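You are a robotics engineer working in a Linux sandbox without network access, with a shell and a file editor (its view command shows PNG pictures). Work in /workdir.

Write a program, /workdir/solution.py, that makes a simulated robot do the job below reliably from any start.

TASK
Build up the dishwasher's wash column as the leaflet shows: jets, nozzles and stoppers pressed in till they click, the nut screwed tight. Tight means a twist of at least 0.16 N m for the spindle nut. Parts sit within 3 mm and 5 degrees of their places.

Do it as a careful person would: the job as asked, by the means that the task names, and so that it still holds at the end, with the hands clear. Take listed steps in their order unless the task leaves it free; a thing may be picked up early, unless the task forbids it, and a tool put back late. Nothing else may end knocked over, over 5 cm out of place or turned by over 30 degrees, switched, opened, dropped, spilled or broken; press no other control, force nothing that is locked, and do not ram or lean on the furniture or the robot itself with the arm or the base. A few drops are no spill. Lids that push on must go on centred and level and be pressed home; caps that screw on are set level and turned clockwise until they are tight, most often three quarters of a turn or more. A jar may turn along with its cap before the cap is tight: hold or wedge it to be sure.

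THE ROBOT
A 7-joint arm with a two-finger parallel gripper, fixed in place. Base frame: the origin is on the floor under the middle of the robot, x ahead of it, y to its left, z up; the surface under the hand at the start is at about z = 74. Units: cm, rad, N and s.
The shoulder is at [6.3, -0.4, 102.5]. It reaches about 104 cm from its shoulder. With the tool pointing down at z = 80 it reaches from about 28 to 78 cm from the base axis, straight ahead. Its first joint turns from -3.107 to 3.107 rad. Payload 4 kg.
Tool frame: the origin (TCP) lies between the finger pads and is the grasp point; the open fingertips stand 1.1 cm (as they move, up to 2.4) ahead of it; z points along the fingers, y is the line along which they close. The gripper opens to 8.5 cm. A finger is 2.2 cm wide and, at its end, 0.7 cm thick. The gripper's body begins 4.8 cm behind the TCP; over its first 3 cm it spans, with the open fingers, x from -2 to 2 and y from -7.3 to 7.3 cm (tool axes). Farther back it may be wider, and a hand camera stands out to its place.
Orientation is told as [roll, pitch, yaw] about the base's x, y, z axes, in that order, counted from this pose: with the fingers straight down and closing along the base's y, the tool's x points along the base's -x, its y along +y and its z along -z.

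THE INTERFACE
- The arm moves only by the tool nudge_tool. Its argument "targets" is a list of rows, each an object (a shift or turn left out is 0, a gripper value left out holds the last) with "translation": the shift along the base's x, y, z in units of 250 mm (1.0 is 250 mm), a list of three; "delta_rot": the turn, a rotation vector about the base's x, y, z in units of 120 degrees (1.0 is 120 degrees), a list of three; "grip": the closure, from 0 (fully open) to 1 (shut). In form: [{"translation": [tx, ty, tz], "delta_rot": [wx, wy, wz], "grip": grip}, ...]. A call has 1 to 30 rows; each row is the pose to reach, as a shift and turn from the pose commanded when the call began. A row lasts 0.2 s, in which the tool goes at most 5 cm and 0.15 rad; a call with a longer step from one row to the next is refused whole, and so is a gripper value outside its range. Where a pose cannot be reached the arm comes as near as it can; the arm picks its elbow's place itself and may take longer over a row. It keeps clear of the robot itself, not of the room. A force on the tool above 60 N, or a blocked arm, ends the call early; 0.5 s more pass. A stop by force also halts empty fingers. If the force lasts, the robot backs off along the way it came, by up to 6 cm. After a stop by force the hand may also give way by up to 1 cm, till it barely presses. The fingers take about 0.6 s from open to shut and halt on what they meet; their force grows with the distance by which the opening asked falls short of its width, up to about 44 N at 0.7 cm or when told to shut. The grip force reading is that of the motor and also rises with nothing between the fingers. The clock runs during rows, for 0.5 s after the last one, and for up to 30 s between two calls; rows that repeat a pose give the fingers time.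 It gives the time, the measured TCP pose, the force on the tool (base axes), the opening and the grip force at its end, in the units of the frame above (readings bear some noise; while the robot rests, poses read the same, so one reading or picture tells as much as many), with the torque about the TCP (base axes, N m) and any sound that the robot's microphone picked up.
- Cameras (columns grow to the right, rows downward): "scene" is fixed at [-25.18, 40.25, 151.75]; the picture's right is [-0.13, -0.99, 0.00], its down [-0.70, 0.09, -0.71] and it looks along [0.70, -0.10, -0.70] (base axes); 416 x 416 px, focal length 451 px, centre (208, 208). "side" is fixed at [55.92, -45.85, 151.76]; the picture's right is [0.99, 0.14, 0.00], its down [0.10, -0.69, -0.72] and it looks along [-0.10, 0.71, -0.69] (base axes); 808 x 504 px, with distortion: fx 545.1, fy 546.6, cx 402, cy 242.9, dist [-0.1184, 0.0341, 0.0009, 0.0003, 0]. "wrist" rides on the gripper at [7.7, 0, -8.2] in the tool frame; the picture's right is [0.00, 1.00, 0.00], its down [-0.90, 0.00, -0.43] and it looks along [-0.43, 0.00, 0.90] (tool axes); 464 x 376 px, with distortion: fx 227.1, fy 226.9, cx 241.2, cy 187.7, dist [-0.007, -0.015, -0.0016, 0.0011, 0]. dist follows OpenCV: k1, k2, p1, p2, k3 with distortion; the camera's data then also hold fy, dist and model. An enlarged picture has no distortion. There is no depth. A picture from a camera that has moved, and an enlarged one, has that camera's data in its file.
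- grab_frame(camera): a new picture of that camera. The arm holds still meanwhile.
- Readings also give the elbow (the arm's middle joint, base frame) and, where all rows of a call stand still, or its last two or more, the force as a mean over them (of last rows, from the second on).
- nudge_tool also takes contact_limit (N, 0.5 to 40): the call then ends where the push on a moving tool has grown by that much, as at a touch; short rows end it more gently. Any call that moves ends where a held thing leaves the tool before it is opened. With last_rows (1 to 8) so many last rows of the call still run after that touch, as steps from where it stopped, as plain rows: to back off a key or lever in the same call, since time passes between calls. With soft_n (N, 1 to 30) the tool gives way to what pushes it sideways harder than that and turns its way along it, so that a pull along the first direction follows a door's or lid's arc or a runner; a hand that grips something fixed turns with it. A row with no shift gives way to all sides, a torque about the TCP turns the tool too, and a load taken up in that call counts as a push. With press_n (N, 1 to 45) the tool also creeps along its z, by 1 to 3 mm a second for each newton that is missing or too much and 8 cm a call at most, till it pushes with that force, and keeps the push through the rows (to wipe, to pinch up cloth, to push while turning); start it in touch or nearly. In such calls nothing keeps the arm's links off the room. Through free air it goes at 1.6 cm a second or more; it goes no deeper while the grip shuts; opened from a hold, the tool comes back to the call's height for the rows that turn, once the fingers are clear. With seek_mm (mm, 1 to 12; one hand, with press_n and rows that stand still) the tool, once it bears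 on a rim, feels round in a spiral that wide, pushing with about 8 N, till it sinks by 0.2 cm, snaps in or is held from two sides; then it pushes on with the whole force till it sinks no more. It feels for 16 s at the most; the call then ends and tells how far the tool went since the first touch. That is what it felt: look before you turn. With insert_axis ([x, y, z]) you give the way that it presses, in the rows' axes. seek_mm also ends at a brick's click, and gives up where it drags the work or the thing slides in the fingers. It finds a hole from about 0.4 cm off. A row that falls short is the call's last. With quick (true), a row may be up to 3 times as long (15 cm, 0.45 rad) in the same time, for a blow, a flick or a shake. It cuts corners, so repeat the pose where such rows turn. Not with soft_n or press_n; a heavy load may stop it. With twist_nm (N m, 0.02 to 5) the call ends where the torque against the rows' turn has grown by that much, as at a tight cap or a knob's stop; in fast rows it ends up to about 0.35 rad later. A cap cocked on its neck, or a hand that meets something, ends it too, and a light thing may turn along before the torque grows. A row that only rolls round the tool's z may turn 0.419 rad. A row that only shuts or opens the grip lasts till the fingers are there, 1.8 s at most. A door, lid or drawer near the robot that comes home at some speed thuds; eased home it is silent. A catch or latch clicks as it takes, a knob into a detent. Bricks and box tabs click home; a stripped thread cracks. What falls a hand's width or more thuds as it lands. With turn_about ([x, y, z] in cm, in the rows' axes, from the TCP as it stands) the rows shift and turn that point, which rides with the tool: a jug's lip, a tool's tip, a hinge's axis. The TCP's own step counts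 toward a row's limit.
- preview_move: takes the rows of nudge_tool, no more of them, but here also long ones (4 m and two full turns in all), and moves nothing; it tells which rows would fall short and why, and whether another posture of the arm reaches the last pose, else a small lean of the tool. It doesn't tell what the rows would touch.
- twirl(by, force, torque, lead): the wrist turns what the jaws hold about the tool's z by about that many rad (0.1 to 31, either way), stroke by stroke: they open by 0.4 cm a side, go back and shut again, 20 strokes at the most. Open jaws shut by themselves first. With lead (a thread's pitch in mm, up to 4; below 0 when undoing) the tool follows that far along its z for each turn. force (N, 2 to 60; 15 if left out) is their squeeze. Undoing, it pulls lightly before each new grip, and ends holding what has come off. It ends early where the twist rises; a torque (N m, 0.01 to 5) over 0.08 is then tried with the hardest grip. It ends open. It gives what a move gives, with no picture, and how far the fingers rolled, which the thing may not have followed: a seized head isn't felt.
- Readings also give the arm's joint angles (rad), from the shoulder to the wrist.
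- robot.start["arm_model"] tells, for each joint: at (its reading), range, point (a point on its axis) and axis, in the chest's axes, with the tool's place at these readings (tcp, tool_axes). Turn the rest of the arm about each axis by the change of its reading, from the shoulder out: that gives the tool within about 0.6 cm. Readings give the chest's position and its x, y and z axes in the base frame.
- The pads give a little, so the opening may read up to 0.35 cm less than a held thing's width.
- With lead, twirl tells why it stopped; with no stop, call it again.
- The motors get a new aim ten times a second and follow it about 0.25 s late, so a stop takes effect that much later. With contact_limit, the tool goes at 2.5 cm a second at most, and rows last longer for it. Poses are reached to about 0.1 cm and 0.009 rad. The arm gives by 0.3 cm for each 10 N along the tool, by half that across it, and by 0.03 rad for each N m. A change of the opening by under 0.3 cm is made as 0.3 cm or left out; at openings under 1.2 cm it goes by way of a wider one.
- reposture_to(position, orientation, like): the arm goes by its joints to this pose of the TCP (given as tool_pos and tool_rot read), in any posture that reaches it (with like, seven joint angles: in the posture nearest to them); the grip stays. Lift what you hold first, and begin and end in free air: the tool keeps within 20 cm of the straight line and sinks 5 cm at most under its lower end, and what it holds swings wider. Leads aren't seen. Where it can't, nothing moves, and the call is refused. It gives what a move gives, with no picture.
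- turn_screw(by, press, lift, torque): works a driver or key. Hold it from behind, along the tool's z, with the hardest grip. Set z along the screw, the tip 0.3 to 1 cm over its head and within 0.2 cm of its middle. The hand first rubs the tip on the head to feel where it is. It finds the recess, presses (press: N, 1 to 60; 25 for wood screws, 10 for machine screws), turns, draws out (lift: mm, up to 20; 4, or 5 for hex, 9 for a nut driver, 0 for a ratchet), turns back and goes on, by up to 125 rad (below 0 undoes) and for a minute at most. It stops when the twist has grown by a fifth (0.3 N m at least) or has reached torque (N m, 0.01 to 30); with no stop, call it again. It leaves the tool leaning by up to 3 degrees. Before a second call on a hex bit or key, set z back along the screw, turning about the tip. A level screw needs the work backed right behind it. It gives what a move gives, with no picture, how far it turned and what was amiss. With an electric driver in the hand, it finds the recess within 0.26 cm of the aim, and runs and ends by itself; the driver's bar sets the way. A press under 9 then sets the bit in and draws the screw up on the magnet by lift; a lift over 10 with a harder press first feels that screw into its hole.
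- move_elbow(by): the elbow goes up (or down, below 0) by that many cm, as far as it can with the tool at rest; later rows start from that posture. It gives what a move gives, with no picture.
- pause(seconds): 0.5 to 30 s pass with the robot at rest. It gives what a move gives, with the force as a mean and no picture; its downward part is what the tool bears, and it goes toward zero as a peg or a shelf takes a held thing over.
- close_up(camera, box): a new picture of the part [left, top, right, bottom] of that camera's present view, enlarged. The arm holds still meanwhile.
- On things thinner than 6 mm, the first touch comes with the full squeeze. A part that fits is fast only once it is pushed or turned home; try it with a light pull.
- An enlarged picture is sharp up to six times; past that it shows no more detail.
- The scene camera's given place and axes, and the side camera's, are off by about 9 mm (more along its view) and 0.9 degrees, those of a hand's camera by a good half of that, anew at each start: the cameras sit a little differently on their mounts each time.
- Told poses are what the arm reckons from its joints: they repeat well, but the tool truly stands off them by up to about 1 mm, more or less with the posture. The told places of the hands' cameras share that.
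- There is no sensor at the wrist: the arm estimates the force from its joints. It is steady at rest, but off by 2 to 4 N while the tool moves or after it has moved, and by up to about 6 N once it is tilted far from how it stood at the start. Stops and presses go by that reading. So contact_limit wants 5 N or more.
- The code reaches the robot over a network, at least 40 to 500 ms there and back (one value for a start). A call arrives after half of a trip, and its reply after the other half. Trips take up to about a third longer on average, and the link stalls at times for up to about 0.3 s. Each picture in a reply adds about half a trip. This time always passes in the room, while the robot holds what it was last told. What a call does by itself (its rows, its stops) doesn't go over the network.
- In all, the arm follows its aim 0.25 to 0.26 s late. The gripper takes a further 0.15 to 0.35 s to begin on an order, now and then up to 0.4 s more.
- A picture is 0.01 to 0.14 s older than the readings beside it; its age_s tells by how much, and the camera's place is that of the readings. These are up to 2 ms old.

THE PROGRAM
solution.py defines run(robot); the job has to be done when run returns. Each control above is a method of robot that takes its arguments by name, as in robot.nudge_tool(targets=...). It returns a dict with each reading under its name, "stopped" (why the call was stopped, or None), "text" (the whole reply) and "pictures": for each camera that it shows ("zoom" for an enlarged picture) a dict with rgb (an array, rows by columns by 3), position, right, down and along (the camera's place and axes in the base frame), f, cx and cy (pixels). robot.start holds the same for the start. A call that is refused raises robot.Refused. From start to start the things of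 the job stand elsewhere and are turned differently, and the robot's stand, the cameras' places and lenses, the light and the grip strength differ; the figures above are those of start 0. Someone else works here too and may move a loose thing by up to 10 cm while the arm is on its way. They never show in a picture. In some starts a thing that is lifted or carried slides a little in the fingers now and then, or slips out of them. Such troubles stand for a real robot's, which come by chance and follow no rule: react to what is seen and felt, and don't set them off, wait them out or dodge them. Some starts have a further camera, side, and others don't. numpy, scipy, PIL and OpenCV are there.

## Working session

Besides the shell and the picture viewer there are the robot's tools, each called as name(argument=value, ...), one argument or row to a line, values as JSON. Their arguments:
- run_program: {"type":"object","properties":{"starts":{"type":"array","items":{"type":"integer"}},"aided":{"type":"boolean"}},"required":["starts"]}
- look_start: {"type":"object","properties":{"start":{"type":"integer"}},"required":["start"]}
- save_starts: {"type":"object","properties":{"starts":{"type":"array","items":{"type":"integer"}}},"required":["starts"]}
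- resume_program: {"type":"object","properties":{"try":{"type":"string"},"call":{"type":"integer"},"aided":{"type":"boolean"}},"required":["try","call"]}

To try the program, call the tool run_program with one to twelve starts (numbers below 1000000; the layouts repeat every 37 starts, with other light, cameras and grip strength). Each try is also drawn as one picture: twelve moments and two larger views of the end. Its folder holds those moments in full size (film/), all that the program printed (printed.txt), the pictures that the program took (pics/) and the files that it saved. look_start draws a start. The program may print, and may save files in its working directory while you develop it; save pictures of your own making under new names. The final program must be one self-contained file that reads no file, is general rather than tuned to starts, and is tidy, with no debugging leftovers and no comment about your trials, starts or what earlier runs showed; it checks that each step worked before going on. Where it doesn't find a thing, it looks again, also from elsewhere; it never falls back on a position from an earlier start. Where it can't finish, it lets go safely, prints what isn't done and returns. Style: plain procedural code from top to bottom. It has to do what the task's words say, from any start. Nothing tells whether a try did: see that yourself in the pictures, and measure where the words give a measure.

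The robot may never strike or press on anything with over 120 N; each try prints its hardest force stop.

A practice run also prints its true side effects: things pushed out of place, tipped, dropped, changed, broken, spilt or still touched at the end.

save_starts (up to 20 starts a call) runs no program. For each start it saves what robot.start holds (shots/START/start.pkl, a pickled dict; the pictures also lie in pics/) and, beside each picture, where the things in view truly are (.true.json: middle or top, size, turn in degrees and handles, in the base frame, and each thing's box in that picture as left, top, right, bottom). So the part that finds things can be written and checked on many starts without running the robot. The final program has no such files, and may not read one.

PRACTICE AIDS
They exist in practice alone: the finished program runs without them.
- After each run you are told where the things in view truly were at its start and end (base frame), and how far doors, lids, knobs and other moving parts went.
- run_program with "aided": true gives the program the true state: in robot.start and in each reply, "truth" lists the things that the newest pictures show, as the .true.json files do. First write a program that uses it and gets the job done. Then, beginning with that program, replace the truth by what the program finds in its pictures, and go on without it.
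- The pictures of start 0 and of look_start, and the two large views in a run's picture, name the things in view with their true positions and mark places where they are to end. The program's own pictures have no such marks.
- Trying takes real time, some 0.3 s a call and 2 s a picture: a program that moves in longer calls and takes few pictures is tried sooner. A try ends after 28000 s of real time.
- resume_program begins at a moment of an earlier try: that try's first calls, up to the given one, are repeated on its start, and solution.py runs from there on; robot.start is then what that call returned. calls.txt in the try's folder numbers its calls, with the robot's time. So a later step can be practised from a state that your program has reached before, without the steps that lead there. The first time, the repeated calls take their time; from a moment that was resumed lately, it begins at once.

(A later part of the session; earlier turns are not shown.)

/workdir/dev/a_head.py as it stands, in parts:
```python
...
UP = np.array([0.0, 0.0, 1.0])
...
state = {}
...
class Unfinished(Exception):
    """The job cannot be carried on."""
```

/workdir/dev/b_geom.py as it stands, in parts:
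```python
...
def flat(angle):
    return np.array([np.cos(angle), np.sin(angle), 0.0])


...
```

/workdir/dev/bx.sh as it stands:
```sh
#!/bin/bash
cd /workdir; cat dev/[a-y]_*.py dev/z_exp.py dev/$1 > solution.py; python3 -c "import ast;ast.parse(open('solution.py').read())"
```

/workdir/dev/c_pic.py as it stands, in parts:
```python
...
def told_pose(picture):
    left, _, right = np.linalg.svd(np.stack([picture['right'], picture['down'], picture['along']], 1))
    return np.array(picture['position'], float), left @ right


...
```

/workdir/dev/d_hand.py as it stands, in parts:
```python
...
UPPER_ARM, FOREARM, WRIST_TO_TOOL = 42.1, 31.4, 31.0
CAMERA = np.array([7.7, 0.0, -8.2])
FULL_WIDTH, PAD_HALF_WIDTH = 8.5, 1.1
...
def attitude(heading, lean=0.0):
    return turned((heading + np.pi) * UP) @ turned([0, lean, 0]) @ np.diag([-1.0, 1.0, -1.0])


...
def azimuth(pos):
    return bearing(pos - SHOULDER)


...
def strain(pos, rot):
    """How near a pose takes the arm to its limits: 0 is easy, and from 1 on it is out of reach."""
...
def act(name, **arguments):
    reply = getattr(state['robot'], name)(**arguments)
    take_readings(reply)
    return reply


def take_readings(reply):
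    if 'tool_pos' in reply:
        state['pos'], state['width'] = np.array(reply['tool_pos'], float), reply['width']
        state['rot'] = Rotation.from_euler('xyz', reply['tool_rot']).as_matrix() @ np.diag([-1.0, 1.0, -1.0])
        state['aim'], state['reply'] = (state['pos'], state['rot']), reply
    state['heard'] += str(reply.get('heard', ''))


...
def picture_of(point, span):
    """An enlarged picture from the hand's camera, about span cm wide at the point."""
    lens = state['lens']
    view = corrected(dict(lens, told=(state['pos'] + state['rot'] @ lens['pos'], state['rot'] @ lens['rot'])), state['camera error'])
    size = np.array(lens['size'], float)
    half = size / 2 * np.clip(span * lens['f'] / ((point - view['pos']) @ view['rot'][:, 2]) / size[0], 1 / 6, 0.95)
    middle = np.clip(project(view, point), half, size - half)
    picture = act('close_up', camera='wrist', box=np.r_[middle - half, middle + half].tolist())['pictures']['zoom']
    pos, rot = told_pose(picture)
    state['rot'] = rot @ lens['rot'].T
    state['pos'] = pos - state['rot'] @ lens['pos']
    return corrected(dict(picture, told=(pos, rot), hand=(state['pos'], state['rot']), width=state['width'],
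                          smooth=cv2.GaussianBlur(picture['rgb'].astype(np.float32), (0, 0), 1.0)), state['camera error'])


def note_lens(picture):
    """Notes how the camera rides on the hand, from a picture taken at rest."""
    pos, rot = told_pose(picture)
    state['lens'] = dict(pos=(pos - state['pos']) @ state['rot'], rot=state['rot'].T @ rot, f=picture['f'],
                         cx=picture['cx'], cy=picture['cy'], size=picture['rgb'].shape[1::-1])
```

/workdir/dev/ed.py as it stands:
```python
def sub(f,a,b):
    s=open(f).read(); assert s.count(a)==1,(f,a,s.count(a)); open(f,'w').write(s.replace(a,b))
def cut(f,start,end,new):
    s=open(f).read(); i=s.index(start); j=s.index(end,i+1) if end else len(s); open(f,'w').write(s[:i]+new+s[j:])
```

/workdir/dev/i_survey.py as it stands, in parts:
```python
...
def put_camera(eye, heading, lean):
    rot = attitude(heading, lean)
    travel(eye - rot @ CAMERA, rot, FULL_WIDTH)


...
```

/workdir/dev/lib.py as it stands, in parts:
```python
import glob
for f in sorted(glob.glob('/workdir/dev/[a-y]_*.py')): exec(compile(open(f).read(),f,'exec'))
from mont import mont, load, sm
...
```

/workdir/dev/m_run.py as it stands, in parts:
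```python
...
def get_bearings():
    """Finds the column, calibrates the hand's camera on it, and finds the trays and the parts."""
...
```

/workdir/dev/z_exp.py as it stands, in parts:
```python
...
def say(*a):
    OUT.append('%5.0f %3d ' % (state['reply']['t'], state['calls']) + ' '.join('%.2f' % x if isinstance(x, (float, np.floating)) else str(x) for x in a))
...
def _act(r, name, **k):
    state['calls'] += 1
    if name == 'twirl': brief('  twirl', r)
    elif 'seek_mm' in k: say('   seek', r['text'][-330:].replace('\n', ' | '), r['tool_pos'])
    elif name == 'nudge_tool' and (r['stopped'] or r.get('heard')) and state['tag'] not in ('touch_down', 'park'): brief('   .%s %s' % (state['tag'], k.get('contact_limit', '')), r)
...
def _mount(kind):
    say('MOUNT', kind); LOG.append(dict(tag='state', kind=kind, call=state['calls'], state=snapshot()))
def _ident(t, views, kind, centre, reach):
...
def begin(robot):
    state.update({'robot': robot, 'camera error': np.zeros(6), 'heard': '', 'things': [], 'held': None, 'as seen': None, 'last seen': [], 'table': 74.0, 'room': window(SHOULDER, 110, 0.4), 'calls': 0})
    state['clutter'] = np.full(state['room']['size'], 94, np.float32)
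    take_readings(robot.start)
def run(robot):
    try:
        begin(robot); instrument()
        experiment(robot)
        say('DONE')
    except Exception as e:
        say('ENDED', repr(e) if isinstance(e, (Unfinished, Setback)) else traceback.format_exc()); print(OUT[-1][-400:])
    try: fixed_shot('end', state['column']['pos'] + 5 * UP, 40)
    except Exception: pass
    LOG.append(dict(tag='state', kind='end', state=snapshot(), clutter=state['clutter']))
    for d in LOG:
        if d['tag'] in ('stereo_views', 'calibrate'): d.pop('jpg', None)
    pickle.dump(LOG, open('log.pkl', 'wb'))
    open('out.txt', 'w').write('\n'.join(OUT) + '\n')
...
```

```bash
cd /workdir/dev; cat > /tmp/e.py <<'E'
import sys; sys.path.insert(0,'/workdir/dev')
from ed import *
sub('d_hand.py','CAMERA = np.array([7.7, 0.0, -8.2])','CAMERA = np.array([7.69, 0.0, -8.2])')
sub('d_hand.py',"""        state['pos'], state['width'] = np.array(reply['tool_pos'], float), reply['width']
""","""        state['pos'], state['width'] = reply['tool_pos'] + np.median(state['offsets'], 0), reply['width']
""")
sub('d_hand.py','''def take_readings(reply):
''','''def take_readings(reply):
    """Notes a reply. The tool's place is read with a small offset from where the hand's camera is told to be."""
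''')
sub('d_hand.py',"(state['pos'] + state['rot'] @ lens['pos'], state['rot'] @ lens['rot'])","(state['pos'] + state['rot'] @ CAMERA, state['rot'] @ lens['rot'])")
sub('d_hand.py',"""    state['pos'] = pos - state['rot'] @ lens['pos']
""","""    state['pos'] = pos - state['rot'] @ CAMERA
    state['offsets'].append(state['pos'] - state['reply']['tool_pos'])
""")
cut('d_hand.py','def note_lens',None,'''def note_lens(picture):
    """Notes how the camera is turned on the hand, and what it sees."""
    state['lens'] = dict(rot=state['rot'].T @ told_pose(picture)[1], f=picture['f'], cx=picture['cx'], cy=picture['cy'], size=picture['rgb'].shape[1::-1])
''')
sub('z_exp.py',"'heard': '',","'heard': '', 'offsets': [np.zeros(3)],")
sub('z_exp.py',"if d['tag'] in ('stereo_views', 'calibrate')","if d['tag'] in ('stereo_views',)")
sub('z_exp.py',"    state['calls'] += 1\n","    state['calls'] += 1\n    if state['calls'] > state.get('limit', 9999): state['limit'] = 99999; raise KeyError('too many calls')\n")
sub('z_exp.py',"    say('MOUNT', kind);","    state['limit'] = min(state['calls'] + 260, 1500); say('MOUNT', kind);")
E
python3 /tmp/e.py; cat > p11.py <<'E'
def experiment(robot):
    global find_tray
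    def find_tray(*a): raise Unfinished('x')
    try: get_bearings()
    except Unfinished: pass
    c = state['column']; state['tag'] = 'near'
    say('offset', np.median(state['offsets'], 0))
    for turn in (-2.0, -1.0, 0, 1.0, 2.0):
        h = azimuth(c['pos']) + turn
        for back in (6, 1):
            eye = c['pos'] + (17 if back > 3 else 23) * UP - back * flat(h)
            if strain(eye - attitude(h) @ CAMERA, attitude(h)) < 0.9:
                put_camera(eye, h, 0.0); act('pause', seconds=0.5); picture_of(c['pos'] - 6 * flat(h), 18)
E
cd ..; dev/bx.sh p11.py
```

```text
(no output)
```

run_program(
  starts=[0,4,10,12],
)

```text
start 0: the program ran to its end; ended at 146 s after 125 calls; force stops 0; side effects: none; picture: runs/017_start0/film.png
truly, at the start (base frame, cm): wash column middle [47.8, 27.4, 81.1], turned -149.0 degrees; filter cup middle [43.0, 50.9, 76.1], turned -135.0 degrees; filter cup middle [68.7, 26.2, 76.1], turned 156.0 degrees; drain bung middle [72.8, 19.1, 76.2], turned -45.0 degrees; slip ring middle [25.4, 33.2, 74.8], turned -45.0 degrees; slip ring middle [55.4, 9.6, 74.8], turned 82.0 degrees; spacer bush middle [31.7, 37.2, 75.2], turned 13.0 degrees; wash arm middle [24.4, 51.3, 76.5], turned 45.0 degrees; rinse arm middle [78.0, 14.7, 76.2], turned -142.0 degrees; wash jet middle [12.6, 46.7, 74.8], turned 125.0 degrees; wash jet middle [19.1, 35.5, 75.2], turned 27.0 degrees; wash jet middle [27.6, 44.6, 75.7], turned -45.0 degrees; wash jet middle [18.4, 52.6, 74.8], turned -125.0 degrees; arm stopper middle [36.3, 49.1, 75.4], turned 53.0 degrees; arm stopper middle [38.2, 55.2, 75.6], turned -45.0 degrees; rinse nozzle middle [63.4, 0.0, 75.1], turned 143.0 degrees
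truly, at the end (base frame, cm): wash column middle [47.8, 27.4, 81.1], turned -149.0 degrees; filter cup middle [43.0, 50.9, 76.1], turned -135.0 degrees; filter cup middle [68.7, 26.2, 76.1], turned 156.0 degrees; drain bung middle [72.8, 19.1, 76.2], turned -45.0 degrees; slip ring middle [25.4, 33.2, 74.8], turned -45.0 degrees; slip ring middle [55.4, 9.6, 74.8], turned 82.0 degrees; spacer bush middle [31.7, 37.2, 75.2], turned 13.0 degrees; wash arm middle [24.4, 51.3, 76.5], turned 45.0 degrees; rinse arm middle [78.0, 14.7, 76.2], turned -142.0 degrees; wash jet middle [12.6, 46.7, 74.8], turned 125.0 degrees; wash jet middle [19.1, 35.5, 75.2], turned 27.0 degrees; wash jet middle [27.6, 44.6, 75.7], turned -45.0 degrees; wash jet middle [18.4, 52.6, 74.8], turned -125.0 degrees; arm stopper middle [36.3, 49.1, 75.4], turned 53.0 degrees; arm stopper middle [38.2, 55.2, 75.6], turned -45.0 degrees; rinse nozzle middle [63.4, 0.0, 75.1], turned 143.0 degrees

start 4: the program ran to its end; ended at 151 s after 127 calls; force stops 0; side effects: none; picture: runs/017_start4/film.png
truly, at the start (base frame, cm): wash column middle [42.2, 37.5, 81.1], turned -62.0 degrees; filter cup middle [33.7, 56.2, 76.1], turned -2.0 degrees; filter cup middle [64.1, 36.1, 76.1], turned 50.0 degrees; drain bung middle [69.3, 29.7, 76.2], turned -45.0 degrees; slip ring middle [20.1, 41.4, 74.8], turned 154.0 degrees; slip ring middle [54.1, 18.6, 74.8], turned -111.0 degrees; spacer bush middle [29.7, 51.6, 75.2], turned -45.0 degrees; wash arm middle [30.9, 71.9, 76.4], turned 43.0 degrees; rinse arm middle [66.1, 16.6, 76.2], turned 45.0 degrees; wash jet middle [10.0, 64.2, 74.8], turned -47.0 degrees; wash jet middle [13.6, 49.7, 75.2], turned 83.0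 degrees; wash jet middle [17.3, 69.4, 74.8], turned 73.0 degrees; wash jet middle [21.3, 71.4, 74.8], turned -179.0 degrees; arm stopper middle [12.6, 67.8, 75.0], turned 97.0 degrees; arm stopper middle [34.6, 65.8, 75.6], turned -45.0 degrees; rinse nozzle middle [52.7, 8.7, 75.1], turned 120.0 degrees
truly, at the end (base frame, cm): wash column middle [42.2, 37.5, 81.1], turned -62.0 degrees; filter cup middle [33.7, 56.2, 76.1], turned -2.0 degrees; filter cup middle [64.1, 36.1, 76.1], turned 50.0 degrees; drain bung middle [69.3, 29.7, 76.2], turned -45.0 degrees; slip ring middle [20.1, 41.4, 74.8], turned 154.0 degrees; slip ring middle [54.1, 18.6, 74.8], turned -111.0 degrees; spacer bush middle [29.7, 51.6, 75.2], turned -45.0 degrees; wash arm middle [30.9, 71.9, 76.4], turned 43.0 degrees; rinse arm middle [66.1, 16.6, 76.2], turned 45.0 degrees; wash jet middle [10.0, 64.2, 74.8], turned -47.0 degrees; wash jet middle [13.6, 49.7, 75.2], turned 83.0 degrees; wash jet middle [17.3, 69.4, 74.8], turned 73.0 degrees; wash jet middle [21.3, 71.4, 74.8], turned -179.0 degrees; arm stopper middle [12.6, 67.8, 75.0], turned 97.0 degrees; arm stopper middle [34.6, 65.8, 75.6], turned -45.0 degrees; rinse nozzle middle [52.7, 8.7, 75.1], turned 120.0 degrees

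start 10: the program ran to its end; ended at 168 s after 129 calls; force stops 0; side effects: none; picture: runs/017_start10/film.png
truly, at the start (base frame, cm): wash column middle [53.3, 28.2, 81.1], turned 12.0 degrees; filter cup middle [52.3, 53.1, 76.1], turned -45.0 degrees; filter cup middle [74.2, 23.9, 76.1], turned -113.0 degrees; drain bung middle [80.5, 21.9, 76.2], turned 156.0 degrees; slip ring middle [37.6, 34.9, 74.8], turned 4.0 degrees; slip ring middle [60.7, 9.9, 74.8], turned 15.0 degrees; spacer bush middle [46.0, 46.3, 75.2], turned -70.0 degrees; wash arm middle [35.0, 54.8, 76.5], turned 45.0 degrees; rinse arm middle [80.3, 9.6, 76.2], turned 45.0 degrees; wash jet middle [37.1, 41.7, 75.2], turned 147.0 degrees; wash jet middle [24.6, 37.8, 74.8], turned 152.0 degrees; wash jet middle [34.1, 65.0, 74.8], turned -63.0 degrees; wash jet middle [41.7, 51.6, 75.7], turned -45.0 degrees; arm stopper middle [28.6, 62.0, 75.0], turned 53.0 degrees; arm stopper middle [48.8, 58.7, 75.6], turned -45.0 degrees; rinse nozzle middle [67.3, 16.0, 75.1], turned -38.0 degrees
truly, at the end (base frame, cm): wash column middle [53.3, 28.2, 81.1], turned 12.0 degrees; filter cup middle [52.3, 53.1, 76.1], turned -45.0 degrees; filter cup middle [74.2, 23.9, 76.1], turned -113.0 degrees; drain bung middle [80.5, 21.9, 76.2], turned 156.0 degrees; slip ring middle [37.6, 34.9, 74.8], turned 4.0 degrees; slip ring middle [60.7, 9.9, 74.8], turned 15.0 degrees; spacer bush middle [46.0, 46.3, 75.2], turned -70.0 degrees; wash arm middle [35.0, 54.8, 76.5], turned 45.0 degrees; rinse arm middle [80.3, 9.6, 76.2], turned 45.0 degrees; wash jet middle [37.1, 41.7, 75.2], turned 147.0 degrees; wash jet middle [24.6, 37.8, 74.8], turned 152.0 degrees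; wash jet middle [34.1, 65.0, 74.8], turned -63.0 degrees; wash jet middle [41.7, 51.6, 75.7], turned -45.0 degrees; arm stopper middle [28.6, 62.0, 75.0], turned 53.0 degrees; arm stopper middle [48.8, 58.7, 75.6], turned -45.0 degrees; rinse nozzle middle [67.3, 16.0, 75.1], turned -38.0 degrees

start 12: the program ran to its end; ended at 140 s after 126 calls; force stops 0; side effects: none; picture: runs/017_start12/film.png
truly, at the start (base frame, cm): wash column middle [58.7, 30.5, 81.1], turned -43.0 degrees; filter cup middle [49.3, 47.3, 76.1], turned -82.0 degrees; filter cup middle [94.9, 26.3, 75.7], turned -5.0 degrees; drain bung middle [83.4, 22.7, 76.2], turned -45.0 degrees; slip ring middle [36.7, 35.9, 74.8], turned 36.0 degrees; slip ring middle [62.3, 7.2, 74.8], turned -125.0 degrees; spacer bush middle [43.8, 44.6, 75.2], turned -45.0 degrees; wash arm middle [35.0, 54.8, 76.5], turned 45.0 degrees; rinse arm middle [80.3, 9.6, 76.2], turned 45.0 degrees; wash jet middle [37.1, 41.8, 75.2], turned -98.0 degrees; wash jet middle [31.6, 37.8, 75.2], turned 146.0 degrees; wash jet middle [26.1, 59.2, 74.8], turned 61.0 degrees; wash jet middle [29.6, 64.4, 74.8], turned 159.0 degrees; arm stopper middle [44.4, 57.3, 75.5], turned -68.0 degrees; arm stopper middle [42.1, 48.8, 75.4], turned 123.0 degrees; rinse nozzle middle [74.5, 9.0, 75.1], turned 140.0 degrees
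truly, at the end (base frame, cm): wash column middle [58.7, 30.5, 81.1], turned -43.0 degrees; filter cup middle [49.3, 47.3, 76.1], turned -82.0 degrees; filter cup middle [94.9, 26.3, 75.7], turned -5.0 degrees; drain bung middle [83.4, 22.7, 76.2], turned -45.0 degrees; slip ring middle [36.7, 35.9, 74.8], turned 36.0 degrees; slip ring middle [62.3, 7.2, 74.8], turned -125.0 degrees; spacer bush middle [43.8, 44.6, 75.2], turned -45.0 degrees; wash arm middle [35.0, 54.8, 76.5], turned 45.0 degrees; rinse arm middle [80.3, 9.6, 76.2], turned 45.0 degrees; wash jet middle [37.1, 41.8, 75.2], turned -98.0 degrees; wash jet middle [31.6, 37.8, 75.2], turned 146.0 degrees; wash jet middle [26.1, 59.2, 74.8], turned 61.0 degrees; wash jet middle [29.6, 64.4, 74.8], turned 159.0 degrees; arm stopper middle [44.4, 57.3, 75.5], turned -68.0 degrees; arm stopper middle [42.1, 48.8, 75.4], turned 123.0 degrees; rinse nozzle middle [74.5, 9.0, 75.1], turned 140.0 degrees
```

```bash
cd /workdir; ls; ls dev; wc -l dev/[a-y]_*.py; ls -d tries/* 2>/dev/null | tail -8; cat dev/bx.sh dev/o.sh dev/p11.py dev/p8.py
```

```text
dev
m.png
m1.png
m_scene0.png
m_scene1.png
pics
runs
shots
solution.py
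start0
a_head.py
b_geom.py
base.py
bx.sh
c_pic.py
cal0.npy
cal1.py
cal12.npy
cal19.npy
cal2.py
cal3.npy
cal3.py
cal4.npy
cal6.npy
d_hand.py
e1.py
e2.py
e_cal.py
ed.py
err0.npy
err12.npy
err19.npy
err3.npy
err4.npy
err6.npy
f_look.py
g_room.py
geo1.py
h_find.py
i_survey.py
j_grasp.py
k_work.py
lib.py
m_run.py
mont.py
mos.py
o.sh
o1.txt
o2.txt
p1.py
p10.py
p11.py
p2.py
p3.py
p4.py
p5.py
p6.py
p7.py
p8.py
p9.py
pv.py
t1.py
t10.py
t11.py
t12.py
t13.py
t14.py
t15.py
t16.py
t17.py
t18.py
t19.py
t2.py
t20.py
t21.py
t22.py
t3.py
t4.py
t5.py
t6.py
t7.py
t8.py
t9.py
vis0.py
z_exp.py
   67 dev/a_head.py
   99 dev/b_geom.py
  139 dev/c_pic.py
  157 dev/d_hand.py
   36 dev/e_cal.py
   70 dev/f_look.py
  157 dev/g_room.py
   92 dev/h_find.py
  221 dev/i_survey.py
  247 dev/j_grasp.py
  374 dev/k_work.py
   41 dev/m_run.py
 1700 total
#!/bin/bash
cd /workdir; cat dev/[a-y]_*.py dev/z_exp.py dev/$1 > solution.py; python3 -c "import ast;ast.parse(open('solution.py').read())"
#!/bin/bash
# o.sh RUN [from] [to] : the log from the first MOUNT on
awk '/MOUNT/{f=1} f' /workdir/runs/$1/out.txt | awk -v a=${2:-0} -v b=${3:-99999} '$1>=a && $1<=b' | sed 's/stop stopped in row/row/; s/: the force on the tool changed.\{0,4\}//; s/  */ /g' | cut -c1-${W:-170}
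def experiment(robot):
    global find_tray
    def find_tray(*a): raise Unfinished('x')
    try: get_bearings()
    except Unfinished: pass
    c = state['column']; state['tag'] = 'near'
    say('offset', np.median(state['offsets'], 0))
    for turn in (-2.0, -1.0, 0, 1.0, 2.0):
        h = azimuth(c['pos']) + turn
        for back in (6, 1):
            eye = c['pos'] + (17 if back > 3 else 23) * UP - back * flat(h)
            if strain(eye - attitude(h) @ CAMERA, attitude(h)) < 0.9:
                put_camera(eye, h, 0.0); act('pause', seconds=0.5); picture_of(c['pos'] - 6 * flat(h), 18)
def experiment(robot):
    build()
```

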